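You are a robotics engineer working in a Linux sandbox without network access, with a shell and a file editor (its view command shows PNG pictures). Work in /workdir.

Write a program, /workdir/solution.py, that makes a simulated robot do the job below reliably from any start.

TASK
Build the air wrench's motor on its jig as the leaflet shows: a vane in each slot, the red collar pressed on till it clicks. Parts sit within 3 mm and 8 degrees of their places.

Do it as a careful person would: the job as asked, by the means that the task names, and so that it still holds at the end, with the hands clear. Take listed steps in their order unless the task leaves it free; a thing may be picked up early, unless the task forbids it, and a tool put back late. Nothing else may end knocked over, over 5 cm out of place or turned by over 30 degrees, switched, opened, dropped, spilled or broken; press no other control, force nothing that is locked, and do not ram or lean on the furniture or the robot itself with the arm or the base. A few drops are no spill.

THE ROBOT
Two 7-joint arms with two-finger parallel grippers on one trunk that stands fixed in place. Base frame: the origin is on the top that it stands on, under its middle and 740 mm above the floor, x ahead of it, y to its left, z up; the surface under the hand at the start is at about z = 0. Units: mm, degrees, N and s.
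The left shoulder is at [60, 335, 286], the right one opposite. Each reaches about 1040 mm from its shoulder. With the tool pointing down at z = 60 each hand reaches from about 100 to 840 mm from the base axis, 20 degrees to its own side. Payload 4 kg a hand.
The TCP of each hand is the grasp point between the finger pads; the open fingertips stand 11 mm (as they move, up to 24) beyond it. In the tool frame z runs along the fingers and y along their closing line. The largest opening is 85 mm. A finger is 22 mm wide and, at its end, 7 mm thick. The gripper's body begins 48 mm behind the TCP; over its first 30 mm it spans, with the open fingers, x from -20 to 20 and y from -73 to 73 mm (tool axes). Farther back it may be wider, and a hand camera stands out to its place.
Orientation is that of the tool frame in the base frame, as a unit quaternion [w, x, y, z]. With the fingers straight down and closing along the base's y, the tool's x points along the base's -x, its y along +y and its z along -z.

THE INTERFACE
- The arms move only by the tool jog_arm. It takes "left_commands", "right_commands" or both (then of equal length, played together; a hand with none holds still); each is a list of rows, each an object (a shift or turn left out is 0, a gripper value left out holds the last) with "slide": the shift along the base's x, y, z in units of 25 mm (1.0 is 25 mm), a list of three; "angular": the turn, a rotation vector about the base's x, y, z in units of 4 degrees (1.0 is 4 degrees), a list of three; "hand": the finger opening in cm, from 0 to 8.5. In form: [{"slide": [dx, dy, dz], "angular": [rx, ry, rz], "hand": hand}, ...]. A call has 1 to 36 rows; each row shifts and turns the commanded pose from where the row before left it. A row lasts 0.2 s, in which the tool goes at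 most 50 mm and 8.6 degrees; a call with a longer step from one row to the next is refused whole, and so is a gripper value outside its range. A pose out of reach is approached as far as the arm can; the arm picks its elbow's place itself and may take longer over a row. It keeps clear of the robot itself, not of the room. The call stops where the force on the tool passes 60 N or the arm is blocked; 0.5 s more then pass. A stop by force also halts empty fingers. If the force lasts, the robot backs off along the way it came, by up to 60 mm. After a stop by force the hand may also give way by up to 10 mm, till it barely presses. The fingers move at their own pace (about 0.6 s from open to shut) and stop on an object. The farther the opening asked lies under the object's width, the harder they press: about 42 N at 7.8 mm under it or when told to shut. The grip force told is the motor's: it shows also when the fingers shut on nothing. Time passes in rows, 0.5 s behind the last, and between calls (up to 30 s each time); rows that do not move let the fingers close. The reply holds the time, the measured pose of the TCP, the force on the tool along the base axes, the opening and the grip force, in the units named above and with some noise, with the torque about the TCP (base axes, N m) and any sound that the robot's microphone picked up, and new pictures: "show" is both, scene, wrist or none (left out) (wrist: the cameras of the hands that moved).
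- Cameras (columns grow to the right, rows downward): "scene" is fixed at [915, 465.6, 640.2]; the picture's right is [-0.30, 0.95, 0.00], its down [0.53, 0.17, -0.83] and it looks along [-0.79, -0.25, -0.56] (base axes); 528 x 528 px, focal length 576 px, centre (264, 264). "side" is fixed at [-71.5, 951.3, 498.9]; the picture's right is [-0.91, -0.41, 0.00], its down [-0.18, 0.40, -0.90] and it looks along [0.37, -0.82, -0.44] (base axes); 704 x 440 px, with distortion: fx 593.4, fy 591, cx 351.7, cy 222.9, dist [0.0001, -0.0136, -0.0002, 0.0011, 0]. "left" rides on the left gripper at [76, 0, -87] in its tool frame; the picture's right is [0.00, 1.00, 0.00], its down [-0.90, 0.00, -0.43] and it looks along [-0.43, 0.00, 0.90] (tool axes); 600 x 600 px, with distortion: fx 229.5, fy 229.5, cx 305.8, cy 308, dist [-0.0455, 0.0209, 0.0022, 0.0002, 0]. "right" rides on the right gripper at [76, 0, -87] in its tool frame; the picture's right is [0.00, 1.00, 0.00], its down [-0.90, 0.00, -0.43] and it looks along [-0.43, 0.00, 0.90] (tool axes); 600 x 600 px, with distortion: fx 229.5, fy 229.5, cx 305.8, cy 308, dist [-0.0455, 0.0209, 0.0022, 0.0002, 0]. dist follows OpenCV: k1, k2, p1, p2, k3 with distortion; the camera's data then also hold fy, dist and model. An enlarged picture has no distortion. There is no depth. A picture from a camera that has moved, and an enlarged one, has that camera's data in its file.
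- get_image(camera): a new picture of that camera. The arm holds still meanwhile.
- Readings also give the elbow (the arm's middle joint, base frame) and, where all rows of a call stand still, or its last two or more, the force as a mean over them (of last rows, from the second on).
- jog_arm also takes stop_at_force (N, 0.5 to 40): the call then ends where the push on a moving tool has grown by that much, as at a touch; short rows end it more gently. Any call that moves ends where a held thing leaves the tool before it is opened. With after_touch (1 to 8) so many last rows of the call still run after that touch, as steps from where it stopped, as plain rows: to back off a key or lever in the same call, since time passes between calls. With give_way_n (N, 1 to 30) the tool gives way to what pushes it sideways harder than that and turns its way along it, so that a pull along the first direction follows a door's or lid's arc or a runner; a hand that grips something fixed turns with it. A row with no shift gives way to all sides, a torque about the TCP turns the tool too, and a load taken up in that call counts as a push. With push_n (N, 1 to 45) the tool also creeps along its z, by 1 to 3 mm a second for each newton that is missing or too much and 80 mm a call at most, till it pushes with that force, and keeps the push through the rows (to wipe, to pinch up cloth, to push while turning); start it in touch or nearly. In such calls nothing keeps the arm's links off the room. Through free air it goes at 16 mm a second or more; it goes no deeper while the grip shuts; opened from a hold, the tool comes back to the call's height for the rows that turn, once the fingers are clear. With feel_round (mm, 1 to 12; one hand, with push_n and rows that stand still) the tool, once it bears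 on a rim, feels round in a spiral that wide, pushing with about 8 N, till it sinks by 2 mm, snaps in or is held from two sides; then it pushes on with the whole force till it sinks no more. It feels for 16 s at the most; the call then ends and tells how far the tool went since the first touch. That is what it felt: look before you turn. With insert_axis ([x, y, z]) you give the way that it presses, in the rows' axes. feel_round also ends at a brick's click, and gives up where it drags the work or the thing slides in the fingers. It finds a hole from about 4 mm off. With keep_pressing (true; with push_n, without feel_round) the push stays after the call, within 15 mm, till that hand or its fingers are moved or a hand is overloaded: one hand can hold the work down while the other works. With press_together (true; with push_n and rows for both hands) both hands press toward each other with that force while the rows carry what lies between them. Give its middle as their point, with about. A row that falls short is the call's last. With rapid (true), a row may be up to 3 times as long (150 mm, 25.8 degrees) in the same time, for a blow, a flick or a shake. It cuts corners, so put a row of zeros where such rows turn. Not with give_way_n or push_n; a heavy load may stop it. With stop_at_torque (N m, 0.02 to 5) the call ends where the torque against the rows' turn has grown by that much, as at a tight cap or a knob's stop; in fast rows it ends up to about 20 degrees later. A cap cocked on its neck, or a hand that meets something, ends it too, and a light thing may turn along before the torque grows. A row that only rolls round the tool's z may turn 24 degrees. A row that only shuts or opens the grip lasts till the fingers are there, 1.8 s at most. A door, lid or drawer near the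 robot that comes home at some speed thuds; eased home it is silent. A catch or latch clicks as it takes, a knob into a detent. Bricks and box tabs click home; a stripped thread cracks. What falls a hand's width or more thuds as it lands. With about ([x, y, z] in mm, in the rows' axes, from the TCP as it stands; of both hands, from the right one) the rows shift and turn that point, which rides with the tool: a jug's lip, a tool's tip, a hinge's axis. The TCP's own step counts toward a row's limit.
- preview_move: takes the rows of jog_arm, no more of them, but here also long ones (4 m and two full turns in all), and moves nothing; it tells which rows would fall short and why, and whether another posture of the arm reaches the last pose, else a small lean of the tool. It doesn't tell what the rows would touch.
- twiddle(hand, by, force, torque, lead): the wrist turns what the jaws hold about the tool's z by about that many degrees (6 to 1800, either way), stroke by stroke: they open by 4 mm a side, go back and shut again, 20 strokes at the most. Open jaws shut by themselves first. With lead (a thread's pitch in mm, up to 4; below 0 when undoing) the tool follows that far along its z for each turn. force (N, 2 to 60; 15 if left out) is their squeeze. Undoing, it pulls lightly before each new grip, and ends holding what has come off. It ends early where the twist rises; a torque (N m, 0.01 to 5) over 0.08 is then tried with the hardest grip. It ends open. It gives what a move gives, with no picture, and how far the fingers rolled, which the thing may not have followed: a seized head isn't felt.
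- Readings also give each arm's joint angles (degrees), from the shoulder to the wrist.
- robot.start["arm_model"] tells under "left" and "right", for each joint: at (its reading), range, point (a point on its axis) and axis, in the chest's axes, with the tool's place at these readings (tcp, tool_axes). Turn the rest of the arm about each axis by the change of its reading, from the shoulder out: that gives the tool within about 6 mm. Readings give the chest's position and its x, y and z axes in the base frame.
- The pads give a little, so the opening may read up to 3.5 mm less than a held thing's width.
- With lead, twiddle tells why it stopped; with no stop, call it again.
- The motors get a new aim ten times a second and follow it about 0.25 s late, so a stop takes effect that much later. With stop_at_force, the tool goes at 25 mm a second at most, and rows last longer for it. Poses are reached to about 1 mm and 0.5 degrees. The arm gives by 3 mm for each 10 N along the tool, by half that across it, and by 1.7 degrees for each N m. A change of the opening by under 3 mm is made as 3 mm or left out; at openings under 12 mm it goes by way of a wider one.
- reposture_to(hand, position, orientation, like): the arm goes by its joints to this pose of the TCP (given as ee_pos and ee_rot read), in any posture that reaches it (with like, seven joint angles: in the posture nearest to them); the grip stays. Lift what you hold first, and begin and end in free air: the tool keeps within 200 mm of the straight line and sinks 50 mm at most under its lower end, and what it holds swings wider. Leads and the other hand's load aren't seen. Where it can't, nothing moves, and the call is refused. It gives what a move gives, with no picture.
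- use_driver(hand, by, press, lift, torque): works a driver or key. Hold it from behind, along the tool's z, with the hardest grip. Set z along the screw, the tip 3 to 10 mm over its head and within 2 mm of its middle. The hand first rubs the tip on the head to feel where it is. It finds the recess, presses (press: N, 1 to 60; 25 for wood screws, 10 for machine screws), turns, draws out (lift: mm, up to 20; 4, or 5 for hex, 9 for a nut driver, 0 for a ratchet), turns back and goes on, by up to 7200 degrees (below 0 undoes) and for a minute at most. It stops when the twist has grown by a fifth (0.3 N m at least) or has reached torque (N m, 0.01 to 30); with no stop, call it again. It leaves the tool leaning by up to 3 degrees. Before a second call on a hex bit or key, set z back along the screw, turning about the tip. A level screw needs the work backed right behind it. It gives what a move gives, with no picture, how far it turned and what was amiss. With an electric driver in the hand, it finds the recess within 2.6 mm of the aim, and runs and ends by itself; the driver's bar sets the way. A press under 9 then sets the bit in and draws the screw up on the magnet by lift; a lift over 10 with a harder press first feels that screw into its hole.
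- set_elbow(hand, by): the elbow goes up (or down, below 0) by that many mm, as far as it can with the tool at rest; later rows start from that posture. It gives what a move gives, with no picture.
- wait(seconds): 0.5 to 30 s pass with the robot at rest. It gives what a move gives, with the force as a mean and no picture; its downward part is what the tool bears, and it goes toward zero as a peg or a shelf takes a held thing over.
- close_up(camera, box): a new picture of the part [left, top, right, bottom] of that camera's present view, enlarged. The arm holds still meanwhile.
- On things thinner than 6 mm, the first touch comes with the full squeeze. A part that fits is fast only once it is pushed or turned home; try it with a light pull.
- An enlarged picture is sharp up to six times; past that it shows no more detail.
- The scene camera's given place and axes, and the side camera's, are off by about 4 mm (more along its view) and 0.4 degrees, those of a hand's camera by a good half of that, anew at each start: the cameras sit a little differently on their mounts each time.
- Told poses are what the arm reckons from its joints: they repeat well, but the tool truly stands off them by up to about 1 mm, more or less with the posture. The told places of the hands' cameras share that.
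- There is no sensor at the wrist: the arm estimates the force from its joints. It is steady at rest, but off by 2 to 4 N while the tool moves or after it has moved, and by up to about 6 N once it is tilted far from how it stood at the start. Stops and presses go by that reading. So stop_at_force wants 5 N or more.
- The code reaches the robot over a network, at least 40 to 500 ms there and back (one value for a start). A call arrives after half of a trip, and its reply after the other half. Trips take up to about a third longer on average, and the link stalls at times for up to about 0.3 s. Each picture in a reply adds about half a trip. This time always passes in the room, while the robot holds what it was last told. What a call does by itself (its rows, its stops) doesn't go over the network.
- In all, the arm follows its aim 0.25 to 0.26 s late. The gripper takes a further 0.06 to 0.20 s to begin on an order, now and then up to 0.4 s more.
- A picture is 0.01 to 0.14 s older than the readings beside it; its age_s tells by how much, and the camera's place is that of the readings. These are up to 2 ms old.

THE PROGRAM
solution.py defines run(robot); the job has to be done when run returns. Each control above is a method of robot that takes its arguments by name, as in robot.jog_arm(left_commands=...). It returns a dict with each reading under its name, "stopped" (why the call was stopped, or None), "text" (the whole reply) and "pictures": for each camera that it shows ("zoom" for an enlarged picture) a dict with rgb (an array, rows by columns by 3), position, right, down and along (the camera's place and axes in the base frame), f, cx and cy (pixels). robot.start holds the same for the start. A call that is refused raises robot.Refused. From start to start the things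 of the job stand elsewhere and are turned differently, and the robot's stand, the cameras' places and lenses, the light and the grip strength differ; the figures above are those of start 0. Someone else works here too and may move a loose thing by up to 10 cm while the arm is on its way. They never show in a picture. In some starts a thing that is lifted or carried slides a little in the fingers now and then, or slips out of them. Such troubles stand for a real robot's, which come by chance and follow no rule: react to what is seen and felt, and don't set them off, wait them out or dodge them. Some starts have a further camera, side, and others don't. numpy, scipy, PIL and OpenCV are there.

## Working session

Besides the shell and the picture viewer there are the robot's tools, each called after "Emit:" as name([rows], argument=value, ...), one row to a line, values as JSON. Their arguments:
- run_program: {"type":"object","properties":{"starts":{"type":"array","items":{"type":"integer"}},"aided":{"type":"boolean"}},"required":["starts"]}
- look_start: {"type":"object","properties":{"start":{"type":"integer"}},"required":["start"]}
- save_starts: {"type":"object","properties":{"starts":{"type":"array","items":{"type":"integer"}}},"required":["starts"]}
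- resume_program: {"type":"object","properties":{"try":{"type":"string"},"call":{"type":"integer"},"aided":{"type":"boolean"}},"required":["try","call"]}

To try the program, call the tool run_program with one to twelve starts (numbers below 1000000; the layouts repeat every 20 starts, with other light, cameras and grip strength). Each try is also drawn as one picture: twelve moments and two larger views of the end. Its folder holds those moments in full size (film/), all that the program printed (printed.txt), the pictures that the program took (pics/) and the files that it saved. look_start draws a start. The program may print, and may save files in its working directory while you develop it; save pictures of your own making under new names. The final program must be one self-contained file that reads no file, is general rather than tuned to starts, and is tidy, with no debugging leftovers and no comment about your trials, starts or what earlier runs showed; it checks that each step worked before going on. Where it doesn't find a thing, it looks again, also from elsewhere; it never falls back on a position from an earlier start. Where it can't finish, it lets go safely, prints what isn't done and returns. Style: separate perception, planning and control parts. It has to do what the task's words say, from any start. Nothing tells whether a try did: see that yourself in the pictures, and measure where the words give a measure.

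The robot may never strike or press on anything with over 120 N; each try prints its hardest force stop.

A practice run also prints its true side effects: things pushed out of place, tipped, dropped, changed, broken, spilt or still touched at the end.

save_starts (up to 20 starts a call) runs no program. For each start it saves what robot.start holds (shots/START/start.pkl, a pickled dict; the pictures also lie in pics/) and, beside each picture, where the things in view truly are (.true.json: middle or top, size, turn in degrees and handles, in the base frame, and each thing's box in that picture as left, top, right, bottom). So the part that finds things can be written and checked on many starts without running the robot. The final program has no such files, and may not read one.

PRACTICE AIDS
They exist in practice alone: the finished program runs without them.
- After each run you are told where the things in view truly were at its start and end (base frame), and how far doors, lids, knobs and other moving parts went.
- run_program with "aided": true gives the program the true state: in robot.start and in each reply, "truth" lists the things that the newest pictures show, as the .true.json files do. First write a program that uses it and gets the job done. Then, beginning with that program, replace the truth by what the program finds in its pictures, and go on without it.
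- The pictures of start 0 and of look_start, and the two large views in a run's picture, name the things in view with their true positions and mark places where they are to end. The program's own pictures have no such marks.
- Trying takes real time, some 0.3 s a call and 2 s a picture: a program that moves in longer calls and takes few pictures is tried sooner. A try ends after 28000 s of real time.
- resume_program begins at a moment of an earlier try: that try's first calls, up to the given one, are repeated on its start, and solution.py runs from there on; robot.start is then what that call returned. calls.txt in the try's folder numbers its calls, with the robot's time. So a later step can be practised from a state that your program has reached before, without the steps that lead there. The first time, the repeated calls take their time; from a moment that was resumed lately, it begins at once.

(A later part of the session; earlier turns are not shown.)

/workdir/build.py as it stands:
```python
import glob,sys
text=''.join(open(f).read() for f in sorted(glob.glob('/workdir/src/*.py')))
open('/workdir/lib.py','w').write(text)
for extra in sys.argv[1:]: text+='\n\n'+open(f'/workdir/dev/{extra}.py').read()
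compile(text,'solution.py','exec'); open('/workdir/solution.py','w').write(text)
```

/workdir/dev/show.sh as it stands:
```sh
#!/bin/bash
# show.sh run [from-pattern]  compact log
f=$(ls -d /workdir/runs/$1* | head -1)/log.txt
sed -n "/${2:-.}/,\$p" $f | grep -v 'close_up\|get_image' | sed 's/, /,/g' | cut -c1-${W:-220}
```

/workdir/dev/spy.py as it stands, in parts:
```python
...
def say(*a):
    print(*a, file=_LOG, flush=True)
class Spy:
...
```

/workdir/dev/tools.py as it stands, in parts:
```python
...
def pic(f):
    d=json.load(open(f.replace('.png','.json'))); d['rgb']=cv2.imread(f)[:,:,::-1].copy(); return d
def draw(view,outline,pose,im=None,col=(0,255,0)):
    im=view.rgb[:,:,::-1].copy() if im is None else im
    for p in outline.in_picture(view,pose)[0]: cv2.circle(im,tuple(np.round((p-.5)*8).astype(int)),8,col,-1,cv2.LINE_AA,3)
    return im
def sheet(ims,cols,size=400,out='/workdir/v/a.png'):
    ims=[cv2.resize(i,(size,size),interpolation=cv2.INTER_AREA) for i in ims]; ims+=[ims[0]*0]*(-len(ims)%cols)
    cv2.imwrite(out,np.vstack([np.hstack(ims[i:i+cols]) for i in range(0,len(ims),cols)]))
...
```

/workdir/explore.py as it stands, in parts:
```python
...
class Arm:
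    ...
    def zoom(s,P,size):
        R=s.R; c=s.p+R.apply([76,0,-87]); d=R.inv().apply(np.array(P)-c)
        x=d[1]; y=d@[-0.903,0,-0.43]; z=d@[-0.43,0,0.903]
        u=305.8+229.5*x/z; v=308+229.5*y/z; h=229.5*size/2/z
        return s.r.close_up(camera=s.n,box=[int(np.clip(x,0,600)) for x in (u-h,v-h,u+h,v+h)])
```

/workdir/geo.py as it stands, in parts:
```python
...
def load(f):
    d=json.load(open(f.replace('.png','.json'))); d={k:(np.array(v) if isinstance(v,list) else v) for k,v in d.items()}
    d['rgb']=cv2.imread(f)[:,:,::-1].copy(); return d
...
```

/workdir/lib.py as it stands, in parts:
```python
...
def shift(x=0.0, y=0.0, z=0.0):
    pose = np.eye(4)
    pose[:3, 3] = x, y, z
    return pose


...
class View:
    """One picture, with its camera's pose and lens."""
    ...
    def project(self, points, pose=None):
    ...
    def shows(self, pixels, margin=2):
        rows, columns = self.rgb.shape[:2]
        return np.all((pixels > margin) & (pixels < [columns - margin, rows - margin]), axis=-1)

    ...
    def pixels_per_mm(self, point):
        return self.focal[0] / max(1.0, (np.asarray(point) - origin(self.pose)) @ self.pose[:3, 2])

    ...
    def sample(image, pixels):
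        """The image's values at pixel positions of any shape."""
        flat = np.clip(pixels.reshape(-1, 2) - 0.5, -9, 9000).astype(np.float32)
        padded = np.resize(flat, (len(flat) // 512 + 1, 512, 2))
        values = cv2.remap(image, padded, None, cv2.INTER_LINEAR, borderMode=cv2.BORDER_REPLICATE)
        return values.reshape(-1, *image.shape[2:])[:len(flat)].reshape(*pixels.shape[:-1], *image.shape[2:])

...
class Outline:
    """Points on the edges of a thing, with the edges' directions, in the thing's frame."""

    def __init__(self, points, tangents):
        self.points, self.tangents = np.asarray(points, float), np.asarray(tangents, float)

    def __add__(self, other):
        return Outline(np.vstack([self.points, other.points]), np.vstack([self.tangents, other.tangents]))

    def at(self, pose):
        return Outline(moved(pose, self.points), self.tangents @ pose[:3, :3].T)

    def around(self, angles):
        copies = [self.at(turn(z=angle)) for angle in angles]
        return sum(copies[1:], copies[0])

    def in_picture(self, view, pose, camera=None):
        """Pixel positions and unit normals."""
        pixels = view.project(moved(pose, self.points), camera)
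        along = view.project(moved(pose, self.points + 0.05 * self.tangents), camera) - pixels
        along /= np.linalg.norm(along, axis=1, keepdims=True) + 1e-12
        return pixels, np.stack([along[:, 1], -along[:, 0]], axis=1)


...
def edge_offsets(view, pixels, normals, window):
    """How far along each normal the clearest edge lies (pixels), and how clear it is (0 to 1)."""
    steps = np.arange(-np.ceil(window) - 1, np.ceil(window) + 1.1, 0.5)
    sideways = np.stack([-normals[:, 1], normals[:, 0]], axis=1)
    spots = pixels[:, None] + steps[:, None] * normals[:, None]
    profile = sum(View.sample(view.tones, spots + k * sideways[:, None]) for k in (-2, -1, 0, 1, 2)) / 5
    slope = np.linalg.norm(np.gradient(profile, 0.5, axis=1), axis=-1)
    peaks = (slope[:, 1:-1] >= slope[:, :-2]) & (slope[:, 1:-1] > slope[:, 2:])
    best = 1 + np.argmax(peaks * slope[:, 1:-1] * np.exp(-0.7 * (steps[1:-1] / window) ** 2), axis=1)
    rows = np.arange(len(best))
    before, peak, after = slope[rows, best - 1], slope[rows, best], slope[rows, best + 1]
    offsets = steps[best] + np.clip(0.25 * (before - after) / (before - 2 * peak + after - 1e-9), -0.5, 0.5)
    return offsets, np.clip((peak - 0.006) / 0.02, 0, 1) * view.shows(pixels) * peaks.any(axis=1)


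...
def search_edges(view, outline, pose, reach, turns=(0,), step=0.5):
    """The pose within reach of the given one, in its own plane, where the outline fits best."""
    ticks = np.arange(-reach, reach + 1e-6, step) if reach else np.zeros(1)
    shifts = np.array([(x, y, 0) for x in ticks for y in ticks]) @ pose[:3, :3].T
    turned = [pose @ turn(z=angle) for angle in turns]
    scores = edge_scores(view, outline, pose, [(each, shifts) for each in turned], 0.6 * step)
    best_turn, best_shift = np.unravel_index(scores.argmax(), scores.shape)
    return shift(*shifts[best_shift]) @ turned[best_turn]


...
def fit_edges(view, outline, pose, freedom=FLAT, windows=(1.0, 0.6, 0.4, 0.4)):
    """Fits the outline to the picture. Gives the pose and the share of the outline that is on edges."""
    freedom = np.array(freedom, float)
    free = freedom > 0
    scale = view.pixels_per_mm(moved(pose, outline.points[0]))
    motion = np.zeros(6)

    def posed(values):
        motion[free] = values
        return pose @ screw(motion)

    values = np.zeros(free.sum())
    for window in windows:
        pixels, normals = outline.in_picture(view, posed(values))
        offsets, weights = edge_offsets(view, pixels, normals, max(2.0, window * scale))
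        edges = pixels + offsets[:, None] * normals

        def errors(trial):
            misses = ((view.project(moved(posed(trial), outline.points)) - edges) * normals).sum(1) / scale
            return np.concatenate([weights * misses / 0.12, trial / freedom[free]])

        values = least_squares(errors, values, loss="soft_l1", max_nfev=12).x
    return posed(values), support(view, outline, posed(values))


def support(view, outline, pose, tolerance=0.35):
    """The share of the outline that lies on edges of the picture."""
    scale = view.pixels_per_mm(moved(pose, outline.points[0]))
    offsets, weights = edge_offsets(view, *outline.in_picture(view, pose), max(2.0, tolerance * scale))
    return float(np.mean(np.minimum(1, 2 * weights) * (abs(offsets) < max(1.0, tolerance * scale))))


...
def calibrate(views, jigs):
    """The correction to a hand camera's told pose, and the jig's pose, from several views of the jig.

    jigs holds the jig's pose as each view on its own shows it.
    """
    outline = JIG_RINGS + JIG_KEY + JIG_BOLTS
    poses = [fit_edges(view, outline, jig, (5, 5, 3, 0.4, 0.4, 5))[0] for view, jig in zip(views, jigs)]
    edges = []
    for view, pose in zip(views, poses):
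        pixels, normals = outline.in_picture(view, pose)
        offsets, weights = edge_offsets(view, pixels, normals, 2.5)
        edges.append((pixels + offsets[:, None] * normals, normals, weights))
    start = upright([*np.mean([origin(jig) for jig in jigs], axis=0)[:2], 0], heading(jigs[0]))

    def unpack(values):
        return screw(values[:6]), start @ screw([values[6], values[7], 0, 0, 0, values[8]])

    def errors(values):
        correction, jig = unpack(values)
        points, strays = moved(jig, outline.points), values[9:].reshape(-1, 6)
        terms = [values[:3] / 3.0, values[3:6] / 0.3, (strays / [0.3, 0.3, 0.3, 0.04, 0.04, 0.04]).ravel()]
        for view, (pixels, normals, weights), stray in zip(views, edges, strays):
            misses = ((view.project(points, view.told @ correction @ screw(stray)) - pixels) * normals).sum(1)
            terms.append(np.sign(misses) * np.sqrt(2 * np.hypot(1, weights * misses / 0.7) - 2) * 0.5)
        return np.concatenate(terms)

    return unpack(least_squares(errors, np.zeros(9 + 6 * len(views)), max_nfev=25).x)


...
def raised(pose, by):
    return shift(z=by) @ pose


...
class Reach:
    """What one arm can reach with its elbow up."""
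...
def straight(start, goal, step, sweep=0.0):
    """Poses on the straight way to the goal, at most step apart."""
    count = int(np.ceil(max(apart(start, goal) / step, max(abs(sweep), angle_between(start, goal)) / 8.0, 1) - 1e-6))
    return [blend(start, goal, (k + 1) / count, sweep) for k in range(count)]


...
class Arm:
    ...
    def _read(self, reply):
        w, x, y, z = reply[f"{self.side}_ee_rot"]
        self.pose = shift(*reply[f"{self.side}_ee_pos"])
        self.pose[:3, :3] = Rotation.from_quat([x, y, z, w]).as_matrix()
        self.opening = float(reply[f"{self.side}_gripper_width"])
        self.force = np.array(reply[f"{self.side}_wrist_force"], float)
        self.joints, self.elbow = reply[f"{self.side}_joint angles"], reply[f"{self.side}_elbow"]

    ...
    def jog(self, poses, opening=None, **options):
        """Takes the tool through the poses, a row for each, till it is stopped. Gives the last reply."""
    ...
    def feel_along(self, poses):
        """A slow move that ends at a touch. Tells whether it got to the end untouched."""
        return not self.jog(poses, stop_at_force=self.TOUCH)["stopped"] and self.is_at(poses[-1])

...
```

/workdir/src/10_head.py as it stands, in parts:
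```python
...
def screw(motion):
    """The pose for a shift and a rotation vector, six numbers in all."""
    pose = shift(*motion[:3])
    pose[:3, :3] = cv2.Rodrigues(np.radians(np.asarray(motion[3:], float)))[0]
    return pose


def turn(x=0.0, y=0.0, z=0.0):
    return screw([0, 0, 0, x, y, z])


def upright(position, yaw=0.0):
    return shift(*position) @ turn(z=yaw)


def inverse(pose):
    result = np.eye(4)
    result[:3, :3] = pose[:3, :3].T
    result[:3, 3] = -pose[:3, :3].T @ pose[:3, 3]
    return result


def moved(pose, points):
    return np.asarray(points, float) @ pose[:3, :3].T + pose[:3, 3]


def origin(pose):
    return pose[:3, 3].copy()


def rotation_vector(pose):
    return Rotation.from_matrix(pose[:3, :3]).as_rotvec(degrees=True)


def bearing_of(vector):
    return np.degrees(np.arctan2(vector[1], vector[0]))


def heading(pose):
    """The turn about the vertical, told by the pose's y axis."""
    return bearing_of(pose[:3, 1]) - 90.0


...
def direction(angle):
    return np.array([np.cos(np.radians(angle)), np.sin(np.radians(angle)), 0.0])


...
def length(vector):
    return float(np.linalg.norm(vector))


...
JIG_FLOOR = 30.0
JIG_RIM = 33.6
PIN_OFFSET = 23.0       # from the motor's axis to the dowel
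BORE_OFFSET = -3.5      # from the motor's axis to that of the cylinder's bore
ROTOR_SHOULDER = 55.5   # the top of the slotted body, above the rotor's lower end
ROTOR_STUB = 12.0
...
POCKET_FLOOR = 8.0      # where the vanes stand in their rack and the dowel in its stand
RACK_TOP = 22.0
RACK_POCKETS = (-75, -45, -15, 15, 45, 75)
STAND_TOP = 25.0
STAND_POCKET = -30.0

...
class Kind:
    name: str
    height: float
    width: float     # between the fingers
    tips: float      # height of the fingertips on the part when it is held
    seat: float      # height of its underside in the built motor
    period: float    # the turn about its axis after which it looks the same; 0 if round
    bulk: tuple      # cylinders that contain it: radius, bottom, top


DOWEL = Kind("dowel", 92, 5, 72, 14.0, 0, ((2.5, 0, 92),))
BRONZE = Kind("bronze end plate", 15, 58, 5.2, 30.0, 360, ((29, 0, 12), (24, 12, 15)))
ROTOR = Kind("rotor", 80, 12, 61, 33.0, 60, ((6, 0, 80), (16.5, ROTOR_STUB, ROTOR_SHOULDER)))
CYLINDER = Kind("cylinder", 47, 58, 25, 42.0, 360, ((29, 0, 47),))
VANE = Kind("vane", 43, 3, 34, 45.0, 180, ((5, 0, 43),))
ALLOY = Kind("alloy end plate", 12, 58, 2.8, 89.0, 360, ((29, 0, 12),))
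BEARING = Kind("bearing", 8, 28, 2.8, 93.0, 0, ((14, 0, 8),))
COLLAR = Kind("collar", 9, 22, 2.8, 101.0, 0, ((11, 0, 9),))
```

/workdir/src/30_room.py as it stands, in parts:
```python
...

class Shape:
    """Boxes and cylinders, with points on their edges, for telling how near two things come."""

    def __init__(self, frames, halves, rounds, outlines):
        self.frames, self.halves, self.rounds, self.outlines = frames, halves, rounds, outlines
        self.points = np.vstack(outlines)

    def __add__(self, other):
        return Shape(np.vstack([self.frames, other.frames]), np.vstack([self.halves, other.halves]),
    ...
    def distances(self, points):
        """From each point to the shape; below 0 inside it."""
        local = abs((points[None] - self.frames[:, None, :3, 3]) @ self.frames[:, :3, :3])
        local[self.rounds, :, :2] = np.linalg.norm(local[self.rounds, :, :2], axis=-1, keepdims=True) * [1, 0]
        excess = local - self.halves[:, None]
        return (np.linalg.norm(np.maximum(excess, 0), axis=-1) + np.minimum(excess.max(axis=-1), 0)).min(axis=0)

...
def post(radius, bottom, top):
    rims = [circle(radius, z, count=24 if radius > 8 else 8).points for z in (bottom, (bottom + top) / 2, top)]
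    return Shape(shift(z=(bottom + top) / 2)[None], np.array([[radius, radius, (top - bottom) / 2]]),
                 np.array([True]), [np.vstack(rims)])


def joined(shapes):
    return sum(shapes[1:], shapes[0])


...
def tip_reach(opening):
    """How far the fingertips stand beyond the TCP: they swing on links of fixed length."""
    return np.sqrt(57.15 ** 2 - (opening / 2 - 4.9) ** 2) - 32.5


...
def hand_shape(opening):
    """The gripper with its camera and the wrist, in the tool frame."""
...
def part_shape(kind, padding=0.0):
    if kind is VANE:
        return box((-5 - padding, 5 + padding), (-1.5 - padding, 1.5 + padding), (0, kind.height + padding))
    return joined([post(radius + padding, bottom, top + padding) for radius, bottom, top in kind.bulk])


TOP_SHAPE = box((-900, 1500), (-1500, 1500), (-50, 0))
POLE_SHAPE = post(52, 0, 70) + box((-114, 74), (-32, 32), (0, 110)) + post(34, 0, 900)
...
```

View /workdir/v/a.png

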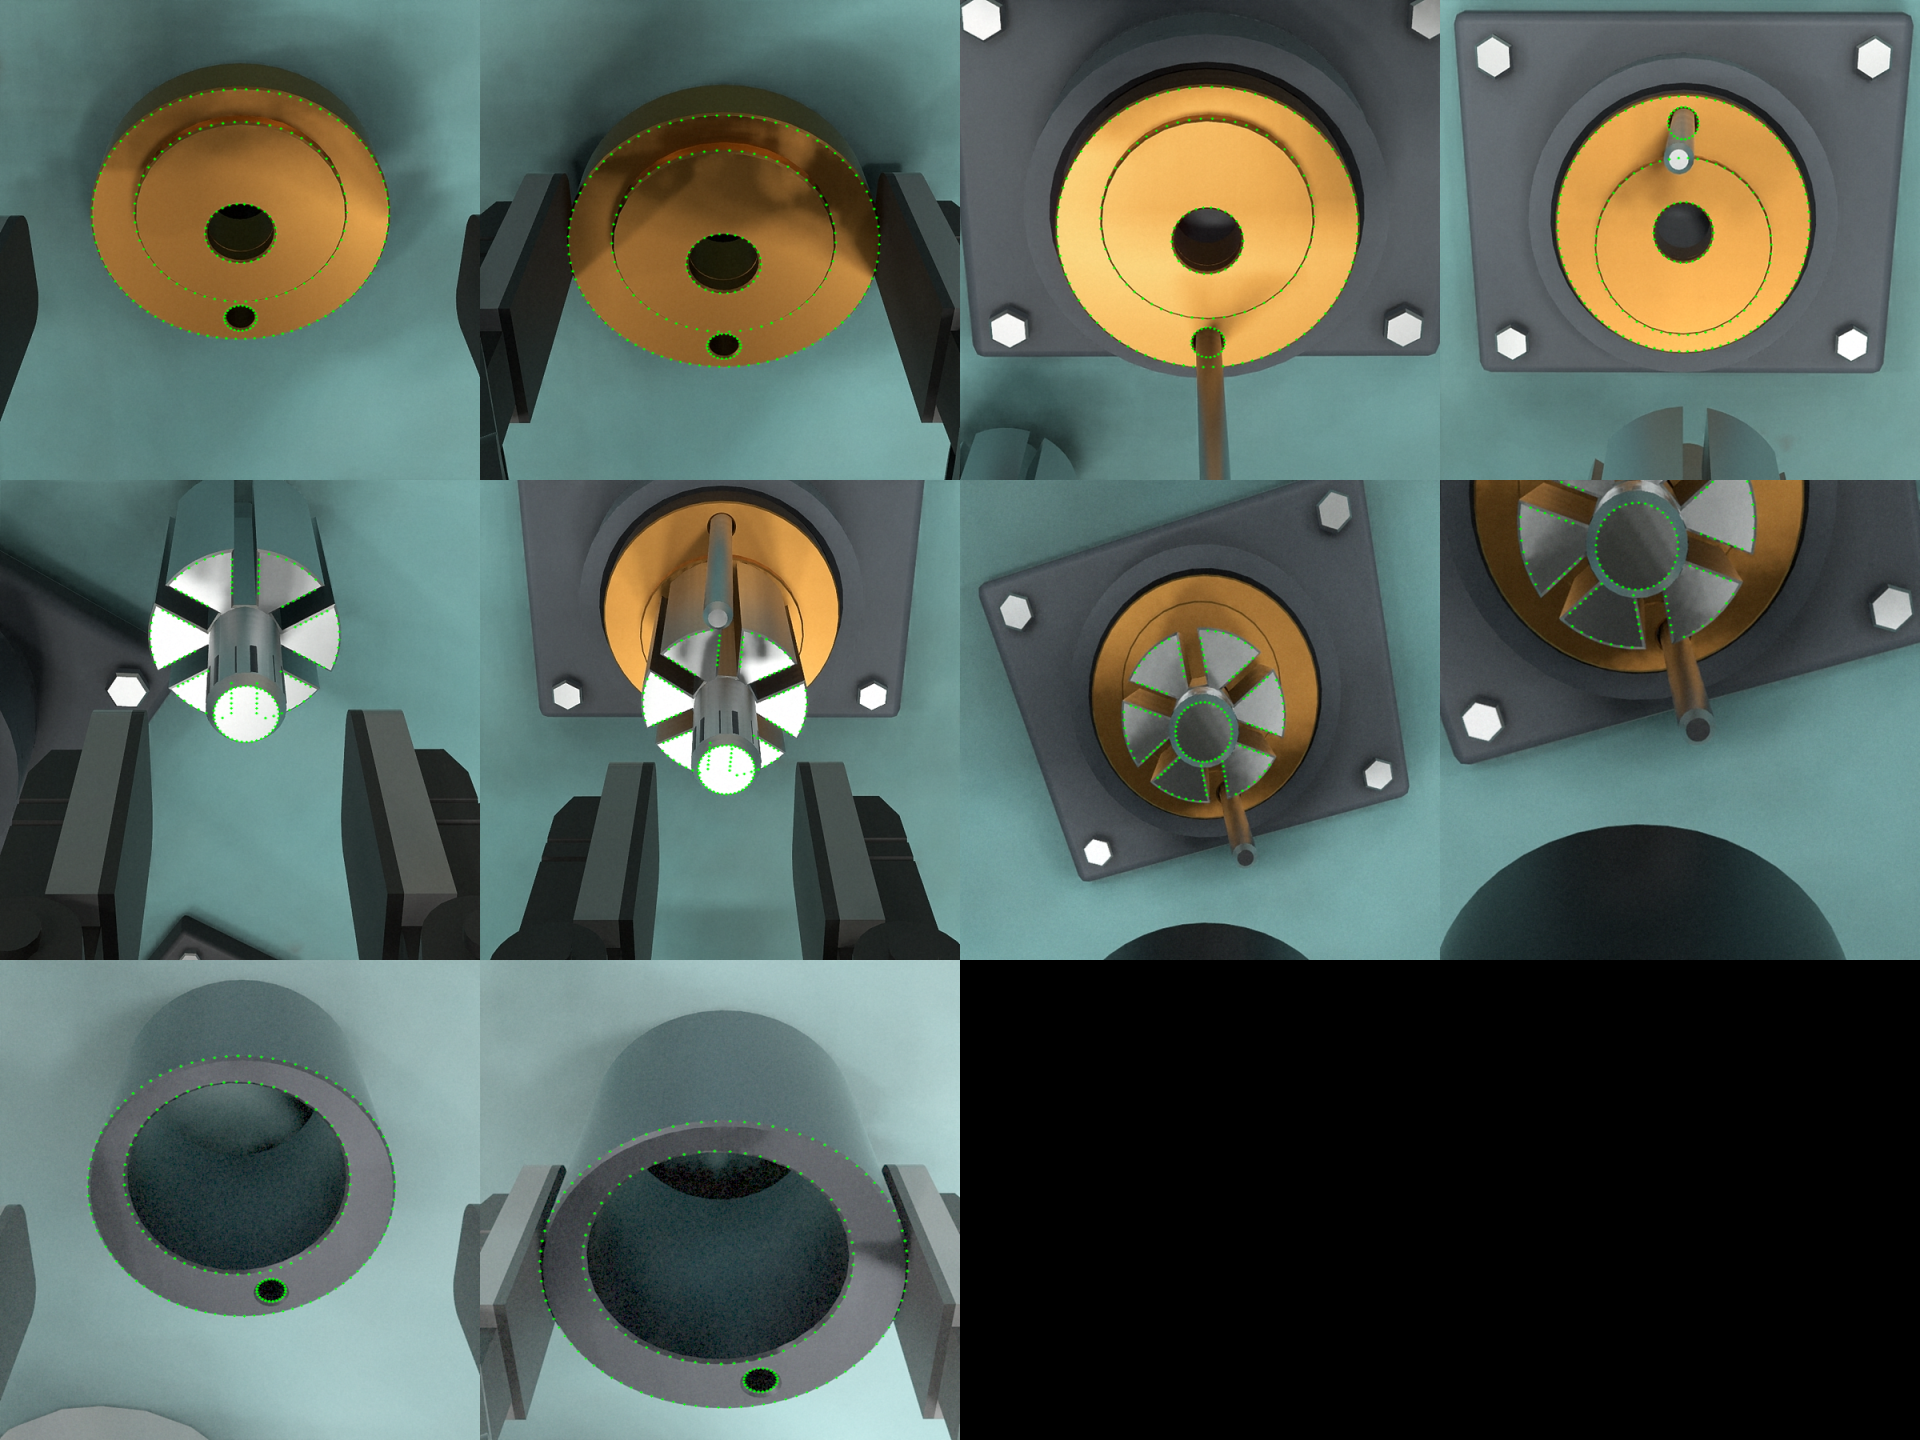

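```bash
cd /workdir && python3 -c "
import json;print([t for t in json.load(open('runs/013_start3/truth_136.json')) if t['centre'][2]>35])"; cat > dev/x.py <<'E'
def bare(robot,side,r):
    arm=Arm.__new__(Arm); arm.robot=robot; arm.side=side; arm._read(r); arm.aim=arm.pose; arm._readings=1; arm.load=None; arm.reach=Reach([60,330 if side=='left' else -330,286]); return arm
def run(robot):
    robot=Spy(robot); r=robot.wait(seconds=0.5)
    arm=bare(robot,'right',r)
    def tr(): 
        robot.get_image(camera='right'); say([(t['name'],t['centre'],t['yaw'],t['tilt'],t['foot_top_z']) for t in robot.last_truth if t['centre'][2]>35 and t['centre'][0]<280])
    p=robot.get_image(camera='scene')['pictures']['scene']; uv=View(p,np.eye(4)).project(np.array([245,10,90.])); robot.close_up(camera='scene',box=[int(uv[0]-44),int(uv[1]-44),int(uv[0]+44),int(uv[1]+44)])
    tr()
    for dx,dy in((1,0),(1,0),(0,-1)):
        arm.jog(straight(arm.aim,shift(dx,dy,2)@arm.aim,.5)); tr()
        ok=arm.feel_along(straight(arm.aim,raised(arm.aim,-12),.5)); tr()
        if ok: break
    arm.feel_along(straight(arm.aim,raised(arm.aim,85-arm.aim[2,3]),1.5)); tr()
E
python3 build.py spy x
```

```text
[{'name': 'long dowel', 'centre': [268.0, 10.0, 60.0], 'size': [5.0, 5.0, 92.0], 'yaw': -87.0, 'tilt': 1, 'foot_top_z': [14.0, 106.0]}, {'name': 'bronze end plate', 'centre': [245.0, 10.0, 38.0], 'size': [58.0, 58.0, 15.0], 'yaw': -90.0, 'tilt': 0, 'foot_top_z': [30.0, 45.0]}, {'name': 'slotted rotor', 'centre': [245.0, 10.0, 73.0], 'size': [33.0, 33.0, 80.0], 'yaw': 56.0, 'tilt': 0, 'foot_top_z': [33.0, 113.0]}, {'name': 'motor cylinder', 'centre': [244.0, 11.0, 116.0], 'size': [58.0, 58.0, 47.0], 'yaw': -89.0, 'tilt': 7, 'foot_top_z': [89.0, 144.0]}, {'name': 'leaflet', 'centre': [533.0, -1.0, 133.0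], 'size': [420.0, 193.0, 265.0], 'yaw': -92.0, 'tilt': 0, 'foot_top_z': [0.0, 265.0]}]
```

Emit:
resume_program(try="013_start3", call=137, aided=true)

```text
start 3: the program ran to its end; ended at 235 s after 18 calls; force stops 0; side effects: vm cylinder is still touched; picture: runs/014_start3/film.png
truly, at the start (base frame, mm): long dowel middle [315.0, 160.0, 54.0], turned -90.0 degrees; bronze end plate middle [369.0, 336.0, 8.0], turned 65.0 degrees; slotted rotor middle [323.0, -38.0, 40.0], turned 93.0 degrees; motor cylinder middle [216.0, 354.0, 24.0], turned 130.0 degrees; fibre vane middle [200.0, -110.0, 30.0], turned -90.0 degrees; fibre vane middle [200.0, -140.0, 30.0], turned -90.0 degrees; fibre vane middle [200.0, -170.0, 30.0], turned -90.0 degrees; fibre vane middle [200.0, -200.0, 30.0], turned -90.0 degrees; fibre vane middle [200.0, -230.0, 30.0], turned -90.0 degrees; alloy end plate middle [325.0, -339.0, 6.0], turned -102.0 degrees; rotor bearing middle [379.0, 89.0, 4.0], turned -138.0 degrees; snap collar middle [34.0, -212.0, 5.0], turned -56.0 degrees; leaflet middle [533.0, -1.0, 133.0], turned -92.0 degrees; tool oil tin middle [607.0, -550.0, 55.0], turned -76.0 degrees
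truly, at the end (base frame, mm): long dowel middle [269.0, 10.0, 60.0], turned -85.0 degrees; bronze end plate middle [245.0, 10.0, 38.0], turned -90.0 degrees; slotted rotor middle [245.0, 10.0, 73.0], turned 56.0 degrees; motor cylinder middle [246.0, 10.0, 117.0], turned -89.0 degrees; fibre vane middle [200.0, -110.0, 30.0], turned -90.0 degrees; fibre vane middle [200.0, -140.0, 30.0], turned -90.0 degrees; fibre vane middle [200.0, -170.0, 30.0], turned -90.0 degrees; fibre vane middle [200.0, -200.0, 30.0], turned -90.0 degrees; fibre vane middle [200.0, -230.0, 30.0], turned -90.0 degrees; fibre vane middle [200.0, -260.0, 30.0], turned -90.0 degrees; alloy end plate middle [325.0, -339.0, 6.0], turned -102.0 degrees; rotor bearing middle [379.0, 89.0, 4.0], turned -138.0 degrees; snap collar middle [34.0, -212.0, 5.0], turned -56.0 degrees; leaflet middle [533.0, -1.0, 133.0], turned -92.0 degrees
```

```bash
cd /workdir && W=400 dev/show.sh 014; ls runs/014*/pics
```

```text
  #1 wait {'seconds': 0.5}
[('long dowel',[268.0,10.0,60.0],-87.0,1,[14.0,106.0]),('bronze end plate',[245.0,10.0,38.0],-90.0,0,[30.0,45.0]),('slotted rotor',[245.0,10.0,73.0],56.0,0,[33.0,113.0]),('motor cylinder',[244.0,11.0,116.0],-89.0,6,[88.0,143.0])]
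  #5 t220.8 r n5   [245.4,10.6,138.4] F [1.5,-1.7,-4.0] w 58.0 32.3 q [39,27,-30,111,19,47,85]  
[('long dowel',[269.0,10.0,60.0],-86.0,1,[14.0,106.0]),('bronze end plate',[245.0,10.0,38.0],-90.0,0,[30.0,45.0]),('slotted rotor',[245.0,10.0,73.0],56.0,0,[33.0,113.0]),('motor cylinder',[245.0,10.0,117.0],-89.0,6,[90.0,145.0])]
  #7 t223.7 r n24 {'stop_at_force': 7.0}  [244.4,10.8,136.3] F [1.0,0.3,-3.2] w 58.0 32.4 q [39,27,-30,111,19,46,85] stopped in row 11 (right hand): TOUCH 
[('long dowel',[269.0,10.0,60.0],-86.0,1,[14.0,106.0]),('bronze end plate',[245.0,10.0,38.0],-90.0,0,[30.0,45.0]),('slotted rotor',[245.0,10.0,73.0],56.0,0,[33.0,113.0]),('motor cylinder',[244.0,11.0,116.0],-89.0,6,[88.0,143.0])]
  #9 t225.5 r n5   [245.6,10.2,138.6] F [0.3,-0.1,-5.0] w 58.0 33.1 q [39,27,-30,111,19,47,85]  
[('long dowel',[269.0,10.0,60.0],-86.0,1,[14.0,106.0]),('bronze end plate',[245.0,10.0,38.0],-90.0,0,[30.0,45.0]),('slotted rotor',[245.0,10.0,73.0],56.0,0,[33.0,113.0]),('motor cylinder',[245.0,10.0,118.0],-89.0,6,[91.0,145.0])]
  #11 t227.9 r n24 {'stop_at_force': 7.0}  [246.2,10.6,137.7] F [-0.8,-0.2,-3.8] w 58.0 32.8 q [39,27,-30,111,19,47,85] stopped in row 8 (right hand): TOUCH 
[('long dowel',[269.0,10.0,60.0],-86.0,2,[14.0,106.0]),('bronze end plate',[245.0,10.0,38.0],-90.0,0,[30.0,45.0]),('slotted rotor',[245.0,10.0,73.0],56.0,0,[33.0,113.0]),('motor cylinder',[246.0,11.0,117.0],-89.0,6,[90.0,144.0])]
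  #13 t229.7 r n5   [246.2,9.4,139.9] F [-0.2,-1.1,-4.6] w 58.0 33.4 q [39,27,-31,111,19,47,86]  
[('long dowel',[269.0,10.0,60.0],-86.0,2,[14.0,106.0]),('bronze end plate',[245.0,10.0,38.0],-90.0,0,[30.0,45.0]),('slotted rotor',[245.0,10.0,73.0],56.0,0,[33.0,113.0]),('motor cylinder',[246.0,9.0,119.0],-89.0,6,[92.0,146.0])]
  #15 t232.9 r n24 {'stop_at_force': 7.0}  [245.8,9.9,137.7] F [-0.8,-2.5,-2.0] w 58.0 33.2 q [39,27,-30,111,19,47,85] stopped in row 12 (right hand): TOUCH 
[('long dowel',[269.0,10.0,60.0],-85.0,2,[14.0,106.0]),('bronze end plate',[245.0,10.0,38.0],-90.0,0,[30.0,45.0]),('slotted rotor',[245.0,10.0,73.0],56.0,0,[33.0,113.0]),('motor cylinder',[245.0,10.0,117.0],-89.0,6,[90.0,144.0])]
  #17 t234.6 r n36 {'stop_at_force': 7.0}  [246.0,10.2,137.5] F [-0.1,-1.5,-2.1] w 58.0 32.7 q [39,27,-31,111,19,46,85] stopped in row 4 (right hand): TOUCH 
[('long dowel',[269.0,10.0,60.0],-85.0,2,[14.0,106.0]),('bronze end plate',[245.0,10.0,38.0],-90.0,0,[30.0,45.0]),('slotted rotor',[245.0,10.0,73.0],56.0,0,[33.0,113.0]),('motor cylinder',[246.0,10.0,117.0],-89.0,6,[90.0,144.0])]
167_scene.json
167_scene.png
168_zoom.json
168_zoom.png
169_right.json
169_right.png
171_right.json
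171_right.png
173_right.json
173_right.png
175_right.json
175_right.png
177_right.json
177_right.png
179_right.json
179_right.png
182_right.json
182_right.png
184_right.json
184_right.png
```

```bash
cd /workdir && python3 - <<'E'
# move Shape & friends into the geometry part; add visibility, flanks, in-hand fit
room=open('src/30_room.py').read()
a=room.index('class Shape:'); b=room.index('TOP_SHAPE = ')
shapes=room[a:b].rstrip()+'\n'
shapes=shapes.replace('''    rims = [circle(radius, z, count=24 if radius > 8 else 8).points for z in (bottom, (bottom + top) / 2, top)]
''','''    rims = [radius * direction(angle) + [0, 0, z] for angle in range(0, 360, 15 if radius > 8 else 45)
            for z in (bottom, (bottom + top) / 2, top)]
''').replace("[np.vstack(rims)])","[np.array(rims)])")
open('src/11_shapes.py','w').write('\n\n'+shapes)
open('src/30_room.py','w').write(room[:a]+room[b:])
p='src/10_head.py'; s=open(p).read()
s=s.replace("ROTOR_SHOULDER = 55.5 ","ROTOR_SHOULDER = 55.7 ").replace("RACK_TOP = 22.0","RACK_TOP = 20.0").replace("STAND_TOP = 25.0","STAND_TOP = 22.0").replace("STAND_POCKET = -30.0","STAND_POCKET = -35.0")
s=s.replace("((29, 0, 12), (24, 12, 15))","((29, 0, 12), (16, 12, 15))")
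open(p,'w').write(s)
E
cat > src/22_edges.py <<'E'


# ======================================================================================
# Perception: exact poses, from edges in enlarged pictures
# ======================================================================================

class Outline:
    """Points on the edges of a thing, with the edges' directions, in the thing's frame."""

    def __init__(self, points, tangents):
        self.points, self.tangents = np.asarray(points, float), np.asarray(tangents, float)

    def __add__(self, other):
        return Outline(np.vstack([self.points, other.points]), np.vstack([self.tangents, other.tangents]))

    def at(self, pose):
        return Outline(moved(pose, self.points), self.tangents @ pose[:3, :3].T)

    def around(self, angles):
        return joined([self.at(turn(z=angle)) for angle in angles])

    def seen(self, view, pose, screens):
        """The part of the outline that none of the shapes hides from the camera."""
        points = moved(pose, self.points)
        rays = origin(view.pose) - points
        rays /= np.linalg.norm(rays, axis=1, keepdims=True)
        probes = points[:, None] + np.r_[1:12:1.5, 12:100:3][:, None] * rays[:, None]
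        hidden = (joined(screens).distances(probes.reshape(-1, 3)) < -0.3).reshape(len(points), -1).any(axis=1)
        return self if hidden.mean() > 0.8 else Outline(self.points[~hidden], self.tangents[~hidden])

    def in_picture(self, view, pose):
        """Pixel positions and unit normals."""
        pixels = view.project(moved(pose, self.points))
        along = view.project(moved(pose, self.points + 0.05 * self.tangents)) - pixels
        along /= np.linalg.norm(along, axis=1, keepdims=True) + 1e-12
        return pixels, np.stack([along[:, 1], -along[:, 0]], axis=1)

    def scale(self, view, pose):
        return view.pixels_per_mm(moved(pose, self.points.mean(axis=0)))


def circle(radius, z, x=0.0, y=0.0, count=60, span=(0, 360)):
    angles = np.radians(span[0] + (np.arange(count) + 0.5) * (span[1] - span[0]) / count)
    cos, sin, zero = np.cos(angles), np.sin(angles), np.zeros(count)
    return Outline(np.stack([x + radius * cos, y + radius * sin, zero + z], axis=1), np.stack([-sin, cos, zero], axis=1))


def line(start, end, count=8):
    start, end = np.array(start, float), np.array(end, float)
    steps = (np.arange(count)[:, None] + 0.5) / count
    return Outline(start + steps * (end - start), np.tile((end - start) / length(end - start), (count, 1)))


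def rectangle(half_x, half_y, z, inset=0.5, counts=(10, 4)):
    return (line((inset - half_x, -half_y, z), (half_x - inset, -half_y, z), counts[0])
            + line((half_x, inset - half_y, z), (half_x, half_y - inset, z), counts[1])).around((0, 180))


def bolts(x, y, z, radius):
    return (circle(radius, z, x, y, 12) + circle(radius, z, -x, y, 12)).around((0, 180))


def rotor_sectors():
    return (line((8, 2.2, ROTOR_SHOULDER), (15, 2.2, ROTOR_SHOULDER), 7)
            + line((8, -2.2, ROTOR_SHOULDER), (15, -2.2, ROTOR_SHOULDER), 7)).around(range(0, 360, 60))


# For each thing: the edges that tell where it is, and those that tell how it is turned.
RINGS = {
    "jig": circle(30.8, JIG_RIM) + circle(35.9, JIG_RIM),
    "rack": rectangle(21.5, 99.5, 5, 3, (8, 24)) + rectangle(12, 89.5, RACK_TOP, 4, (4, 16)) + bolts(16.5, 95, 7.5, 2.5),
    "stand": rectangle(27.5, 61.5, 5, 3, (10, 20)) + rectangle(18, 50, STAND_TOP, 5, (6, 14)) + bolts(22.5, 57, 7.5, 2.7),
    DOWEL: circle(1.55, 92, count=24),
    BRONZE: circle(28.45, 12, count=90) + circle(6.7, 15, count=30),
    ROTOR: circle(4.8, 80, count=30) + circle(15.95, ROTOR_SHOULDER, count=8, span=(11, 49)).around(range(0, 360, 60)),
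    CYLINDER: circle(28.8, 47, count=90),
    VANE: rectangle(5, 1.5, 43),
    ALLOY: circle(28.7, 12, count=90) + circle(14.8, 12, count=40),
    BEARING: circle(11.1, 8) + circle(8.1, 8) + circle(13.2, 8),
    COLLAR: circle(10.9, 8.5) + circle(7.0, 9),
}
KEYS = {
    "jig": circle(3.1, JIG_FLOOR, PIN_OFFSET, count=20) + circle(4.75, JIG_FLOOR, PIN_OFFSET, count=24) + bolts(35, 45, 13.1, 4),
    "stand": circle(7, STAND_TOP, y=30, count=24),
    BRONZE: circle(3.3, 12, PIN_OFFSET, count=24) + circle(19.8, 15, -3.7, count=30),
    ROTOR: rotor_sectors(),
    CYLINDER: circle(3.0, 47, PIN_OFFSET, count=24) + circle(21.0, 47, -3.2, count=30),
    ALLOY: circle(3.3, 12, PIN_OFFSET, count=24),
}


def outline_of(thing):
    return RINGS[thing] + KEYS[thing] if thing in KEYS else RINGS[thing]


def silhouette(view, kind, pose):
    """The lower edges and the flanks of a part, as this camera sees them."""
    eye = moved(inverse(pose), origin(view.pose))
    if kind is VANE:
        x = 5 * np.sign(eye[0])
        return line((x, -1.2, 0), (x, 1.2, 0), 8) + joined([line((x, y, 1), (x, y, 42), 12) for y in (-1.5, 1.5)])
    radius, bottom, top = max(kind.bulk)
    facing, half = bearing_of(eye), np.degrees(np.arccos(min(1.0, radius / length(eye[:2]))))
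    edges = circle(radius, bottom + kind.chamfer, count=30, span=(facing - 0.9 * half, facing + 0.9 * half))
    for side in (facing - half, facing + half) if top - bottom > 20 else ():
        edges += line(radius * direction(side) + [0, 0, bottom + 2], radius * direction(side) + [0, 0, top - 2], 12)
    return edges


def edge_offsets(view, pixels, normals, window):
    """How far along each normal the clearest edge lies (pixels), and how clear it is (0 to 1)."""
    steps = np.arange(-np.ceil(window) - 1, np.ceil(window) + 1.1, 0.5)
    sideways = np.stack([-normals[:, 1], normals[:, 0]], axis=1)
    spots = pixels[:, None] + steps[:, None] * normals[:, None]
    profile = sum(View.sample(view.tones, spots + k * sideways[:, None]) for k in (-2, -1, 0, 1, 2)) / 5
    slope = np.linalg.norm(np.gradient(profile, 0.5, axis=1), axis=-1)
    peaks = (slope[:, 1:-1] >= slope[:, :-2]) & (slope[:, 1:-1] > slope[:, 2:])
    best = 1 + np.argmax(peaks * slope[:, 1:-1] * np.exp(-0.7 * (steps[1:-1] / window) ** 2), axis=1)
    rows = np.arange(len(best))
    before, peak, after = slope[rows, best - 1], slope[rows, best], slope[rows, best + 1]
    offsets = steps[best] + np.clip(0.25 * (before - after) / (before - 2 * peak + after - 1e-9), -0.5, 0.5)
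    return offsets, np.clip((peak - 0.006) / 0.02, 0, 1) * view.shows(pixels) * peaks.any(axis=1)


def edge_field(view, sigma):
    """At each pixel, how much edge there is nearby and which way it runs, as three products."""
    gx, gy = (cv2.Sobel(view.tones, cv2.CV_32F, *order) / 8 for order in ((1, 0), (0, 1)))
    strength = np.sqrt((gx * gx + gy * gy).sum(-1))
    gain = (np.clip((strength - 0.005) / 0.04, 0, 1) / (strength + 1e-6) ** 2)[..., None]
    products = gain * np.stack([(gx * gx).sum(-1), 2 * (gx * gy).sum(-1), (gy * gy).sum(-1)], axis=-1)
    return cv2.GaussianBlur(products.astype(np.float32), (0, 0), sigma) * max(1.0, sigma / 1.5)


def search_edges(view, outline, pose, reach, turns=(0,), step=0.5):
    """The pose within reach of the given one, in its own plane, where the outline fits best."""
    xs, ys = (np.arange(-each, each + 1e-6, step) if each else np.zeros(1) for each in np.broadcast_to(reach, 2))
    shifts = np.array([(x, y, 0) for x in xs for y in ys]) @ pose[:3, :3].T
    edges = edge_field(view, max(1.0, 0.6 * step * outline.scale(view, pose)))
    best_score, best = -1.0, pose
    for angle in turns:
        turned = pose @ turn(z=angle)
        nx, ny = outline.in_picture(view, turned)[1].T
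        pixels = view.project(moved(turned, outline.points)[None] + shifts[:, None])
        crosswise = np.stack([2 * nx * nx - 1, 2 * nx * ny, 2 * ny * ny - 1], axis=1)
        scores = (np.clip((View.sample(edges, pixels) * crosswise).sum(-1), 0, 1) * view.shows(pixels)).mean(axis=1)
        if scores.max() > best_score:
            best_score, best = scores.max(), shift(*shifts[scores.argmax()]) @ turned
    return best


FLAT = (5, 5, 0, 0, 0, 10)    # how freely a fit may shift (mm) and turn (degrees) a thing
ROUND = (5, 5, 0, 0, 0, 0)


def fit_edges(view, outline, pose, freedom=FLAT, windows=(1.0, 0.6, 0.4, 0.4)):
    """Fits the outline to the picture. Gives the pose and the share of the outline that is on edges."""
    freedom = np.array(freedom, float)
    free, scale, motion = freedom > 0, outline.scale(view, pose), np.zeros(6)

    def posed(values):
        motion[free] = values
        return pose @ screw(motion)

    values = np.zeros(free.sum())
    for window in windows:
        pixels, normals = outline.in_picture(view, posed(values))
        offsets, weights = edge_offsets(view, pixels, normals, max(2.0, window * scale))
        edges = pixels + offsets[:, None] * normals

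        def errors(trial):
            misses = ((view.project(moved(posed(trial), outline.points)) - edges) * normals).sum(1) / scale
            return np.concatenate([weights * misses / 0.12, trial / freedom[free]])

        values = least_squares(errors, values, loss="soft_l1", max_nfev=12).x
    return posed(values), support(view, outline, posed(values))


def support(view, outline, pose, tolerance=0.35):
    """The share of the outline that lies on edges of the picture."""
    scale = outline.scale(view, pose)
    offsets, weights = edge_offsets(view, *outline.in_picture(view, pose), max(2.0, tolerance * scale))
    return float(np.mean(np.minimum(1, 2 * weights) * (abs(offsets) < max(1.0, tolerance * scale))))


def measure(view, thing, guess, reach, turns, screens=()):
    """Finds the exact pose of a level thing near the guess. Gives the pose and how well it fits (0 to 1).

    The thing may be turned by any of the turns; screens are shapes that may hide some of it.
    """
    def seen(outline, pose):
        own = [part_shape(thing).at(pose)] if thing is ROTOR else []
        return outline.seen(view, pose, [*screens, *own]) if screens or own else outline

    rings, step = seen(RINGS[thing], guess), 0.25 if thing is VANE else max(0.5, reach / 14)
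    if thing in ("rack", "stand", VANE):
        pose = search_edges(view, rings, guess, reach, [each for each in turns if abs(each) < 90], step)
        pose, _ = fit_edges(view, rings, pose, FLAT, (max(step, 0.6), 0.6, 0.4))
    else:
        pose, _ = fit_edges(view, rings, search_edges(view, rings, guess, reach, (0,), step), ROUND)
    if thing not in KEYS:
        return pose, support(view, rings, pose)
    pose = search_edges(view, KEYS[thing], pose, 0, turns)
    rings, key = seen(RINGS[thing], pose), seen(KEYS[thing], pose)
    pose, _ = fit_edges(view, rings + key, pose)
    return pose, min(support(view, rings, pose), support(view, key, pose))


SMALL_TURNS = np.arange(-6, 7, 1.5)


def any_turns(kind):
    return SMALL_TURNS if kind is VANE else np.arange(0, kind.period or 1, 1.5)


def measure_held(view, kind, tool, held, opening):
    """A part's pose in the tool frame, which may have slid from held, and how well it fits.

    Between the flat pads a part can only shift along them and swing about the closing line.
    """
    pads = tool @ shift(z=tip_reach(opening) - 10) @ turn(x=90)
    screens = [hand_shape(round(opening)).at(tool)]
    best = None
    for reach, turns in ((0, (0,)), ((4, 10), np.arange(-15, 16, 1.5))):
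        pose = tool @ held
        for finely in (False, True):
            outline = (outline_of(kind) + silhouette(view, kind, pose)).seen(view, pose, screens + [part_shape(kind).at(pose)])
            outline, frame = outline.at(inverse(pads) @ pose), pads
            if not finely and reach:
                frame = search_edges(view, outline, pads, reach, turns, 0.7)
            frame, _ = fit_edges(view, outline, frame, (1, 3, 0.5, 0.3, 3 if kind in KEYS else 0.01, 4))
            pose, fit = frame @ inverse(pads) @ pose, support(view, outline, frame, 0.25)
        if best is None or fit > best[1] + 0.04:
            best = inverse(tool) @ pose, fit
    return best


def calibrate(views, jigs):
    """The correction to a hand camera's told pose, and the jig's pose, from several views of the jig.

    jigs holds the jig's pose as each view on its own shows it.
    """
    outline = outline_of("jig")
    poses = [fit_edges(view, outline, jig, (5, 5, 3, 0.4, 0.4, 5))[0] for view, jig in zip(views, jigs)]
    edges = []
    for view, pose in zip(views, poses):
        pixels, normals = outline.in_picture(view, pose)
        offsets, weights = edge_offsets(view, pixels, normals, 2.5)
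        edges.append((pixels + offsets[:, None] * normals, normals, weights))
    start = upright([*np.mean([origin(jig) for jig in jigs], axis=0)[:2], 0], heading(jigs[0]))

    def unpack(values):
        return screw(values[:6]), start @ screw([values[6], values[7], 0, 0, 0, values[8]])

    def errors(values):
        correction, jig = unpack(values)
        points, strays = moved(jig, outline.points), values[9:].reshape(-1, 6)
        terms = [values[:3] / 3.0, values[3:6] / 0.3, (strays / [0.3, 0.3, 0.3, 0.04, 0.04, 0.04]).ravel()]
        for view, (pixels, normals, weights), stray in zip(views, edges, strays):
            misses = ((view.project(points, view.told @ correction @ screw(stray)) - pixels) * normals).sum(1)
            terms.append(np.sign(misses) * np.sqrt(2 * np.hypot(1, weights * misses / 0.7) - 2) * 0.5)
        return np.concatenate(terms)

    return unpack(least_squares(errors, np.zeros(9 + 6 * len(views)), max_nfev=25).x)
E
python3 - <<'E'
p='/workdir/src/10_head.py'; s=open(p).read()
s=s.replace("    bulk: tuple      # cylinders that contain it: radius, bottom, top\n","    bulk: tuple      # cylinders that contain it: radius, bottom, top\n    chamfer: float = 0.5\n")
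s=s.replace("((2.5, 0, 92),))","((2.5, 0, 92),), 1.0)")
open(p,'w').write(s)
E
python3 build.py && cat > /tmp/h.py <<'E'
import sys; sys.path.insert(0,'/workdir/dev')
from tools import *
d='runs/013_start3/'; C={s[0]:np.load(d+f'cal_{s}.npy') for s in('left','right')}
def V(n): return View(pic(d+f'pics/{n[1:]}_zoom.png'),C[n[0]],np.array([125.,175,175]))
import pickle; st=pickle.load(open('shots/3/start.pkl','rb'))
def mount(side):
    w,x,y,z=st[side+'_ee_rot']; T=shift(*st[side+'_ee_pos']); T[:3,:3]=Rotation.from_quat([x,y,z,w]).as_matrix(); return inverse(T)@View(st['pictures'][side],np.eye(4)).told
M={s[0]:mount(s) for s in('left','right')}
print([f[-12:-9] for f in sorted(glob.glob(d+'pics/*zoom.png'))])
ims=[]
for kind,P,ns in((DOWEL,upright([314.22,160.54,8]),'r053 r057'),(BRONZE,upright([369.56,336.48,0],-205.2),'l091 l098 l104'),(ROTOR,upright([323.3,-37.5,0],93),'l118 l124'),(CYLINDER,upright([215.5,354.2,0],-140),'r148 r155 r163')):
    H=None
    for n in ns.split():
        try: v=V(n)
        except Exception as e: print(n,'missing'); continue
        tool=v.told@inverse(M[n[0]])
        if H is None: H=inverse(tool)@P; H[1,3]=0; H0=H
        t=time.time(); H,f=measure_held(v,kind,tool,H,kind.width); print(kind.name,n,origin(H)-origin(H0),rotation_vector(H@inverse(H0)),round(f,2),round(time.time()-t,1))
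        o=(outline_of(kind)+silhouette(v,kind,tool@H)).seen(v,tool@H,[hand_shape(kind.width).at(tool),part_shape(kind).at(tool@H)])
        ims.append(draw(v,o,tool@H))
sheet(ims,4,480)
E
python3 /tmp/h.py
```

```text
['012', '015', '019', '022', '031', '034', '038', '041', '045', '050', '056', '057', '060', '063', '068', '077', '086', '091', '098', '099', '100', '104', '109', '114', '118', '124', '125', '129', '133', '143', '148', '155', '156', '157', '160', '163']
r053 missing
dowel r057 [29.78  0.12 -6.44] [ 0.44 10.36 -0.  ] 0.68 0.2
bronze end plate l091 [-0.36  0.4   0.36] [0.07 0.12 0.22] 0.96 0.2
bronze end plate l098 [-0.37  0.42  0.36] [-0.02  0.09 -0.19] 0.96 0.2
bronze end plate l104 [-0.32  0.42  0.3 ] [ 0.06  0.21 -0.33] 0.99 0.2
rotor l118 [-0.99  1.    2.37] [-0.3   0.22 -0.42] 0.82 0.2
rotor l124 [-1.24  0.86  3.37] [ 0.18  0.64 -0.68] 0.77 0.2
cylinder r148 [0.15 0.42 0.5 ] [-0.11  0.14 -0.42] 0.97 0.2
cylinder r155 [0.03 0.42 0.38] [ 0.05 -0.98 -0.08] 1.0 0.2
cylinder r163 [-2.8   0.28 -0.16] [ 0.35 -6.8  -0.25] 0.76 0.2
```

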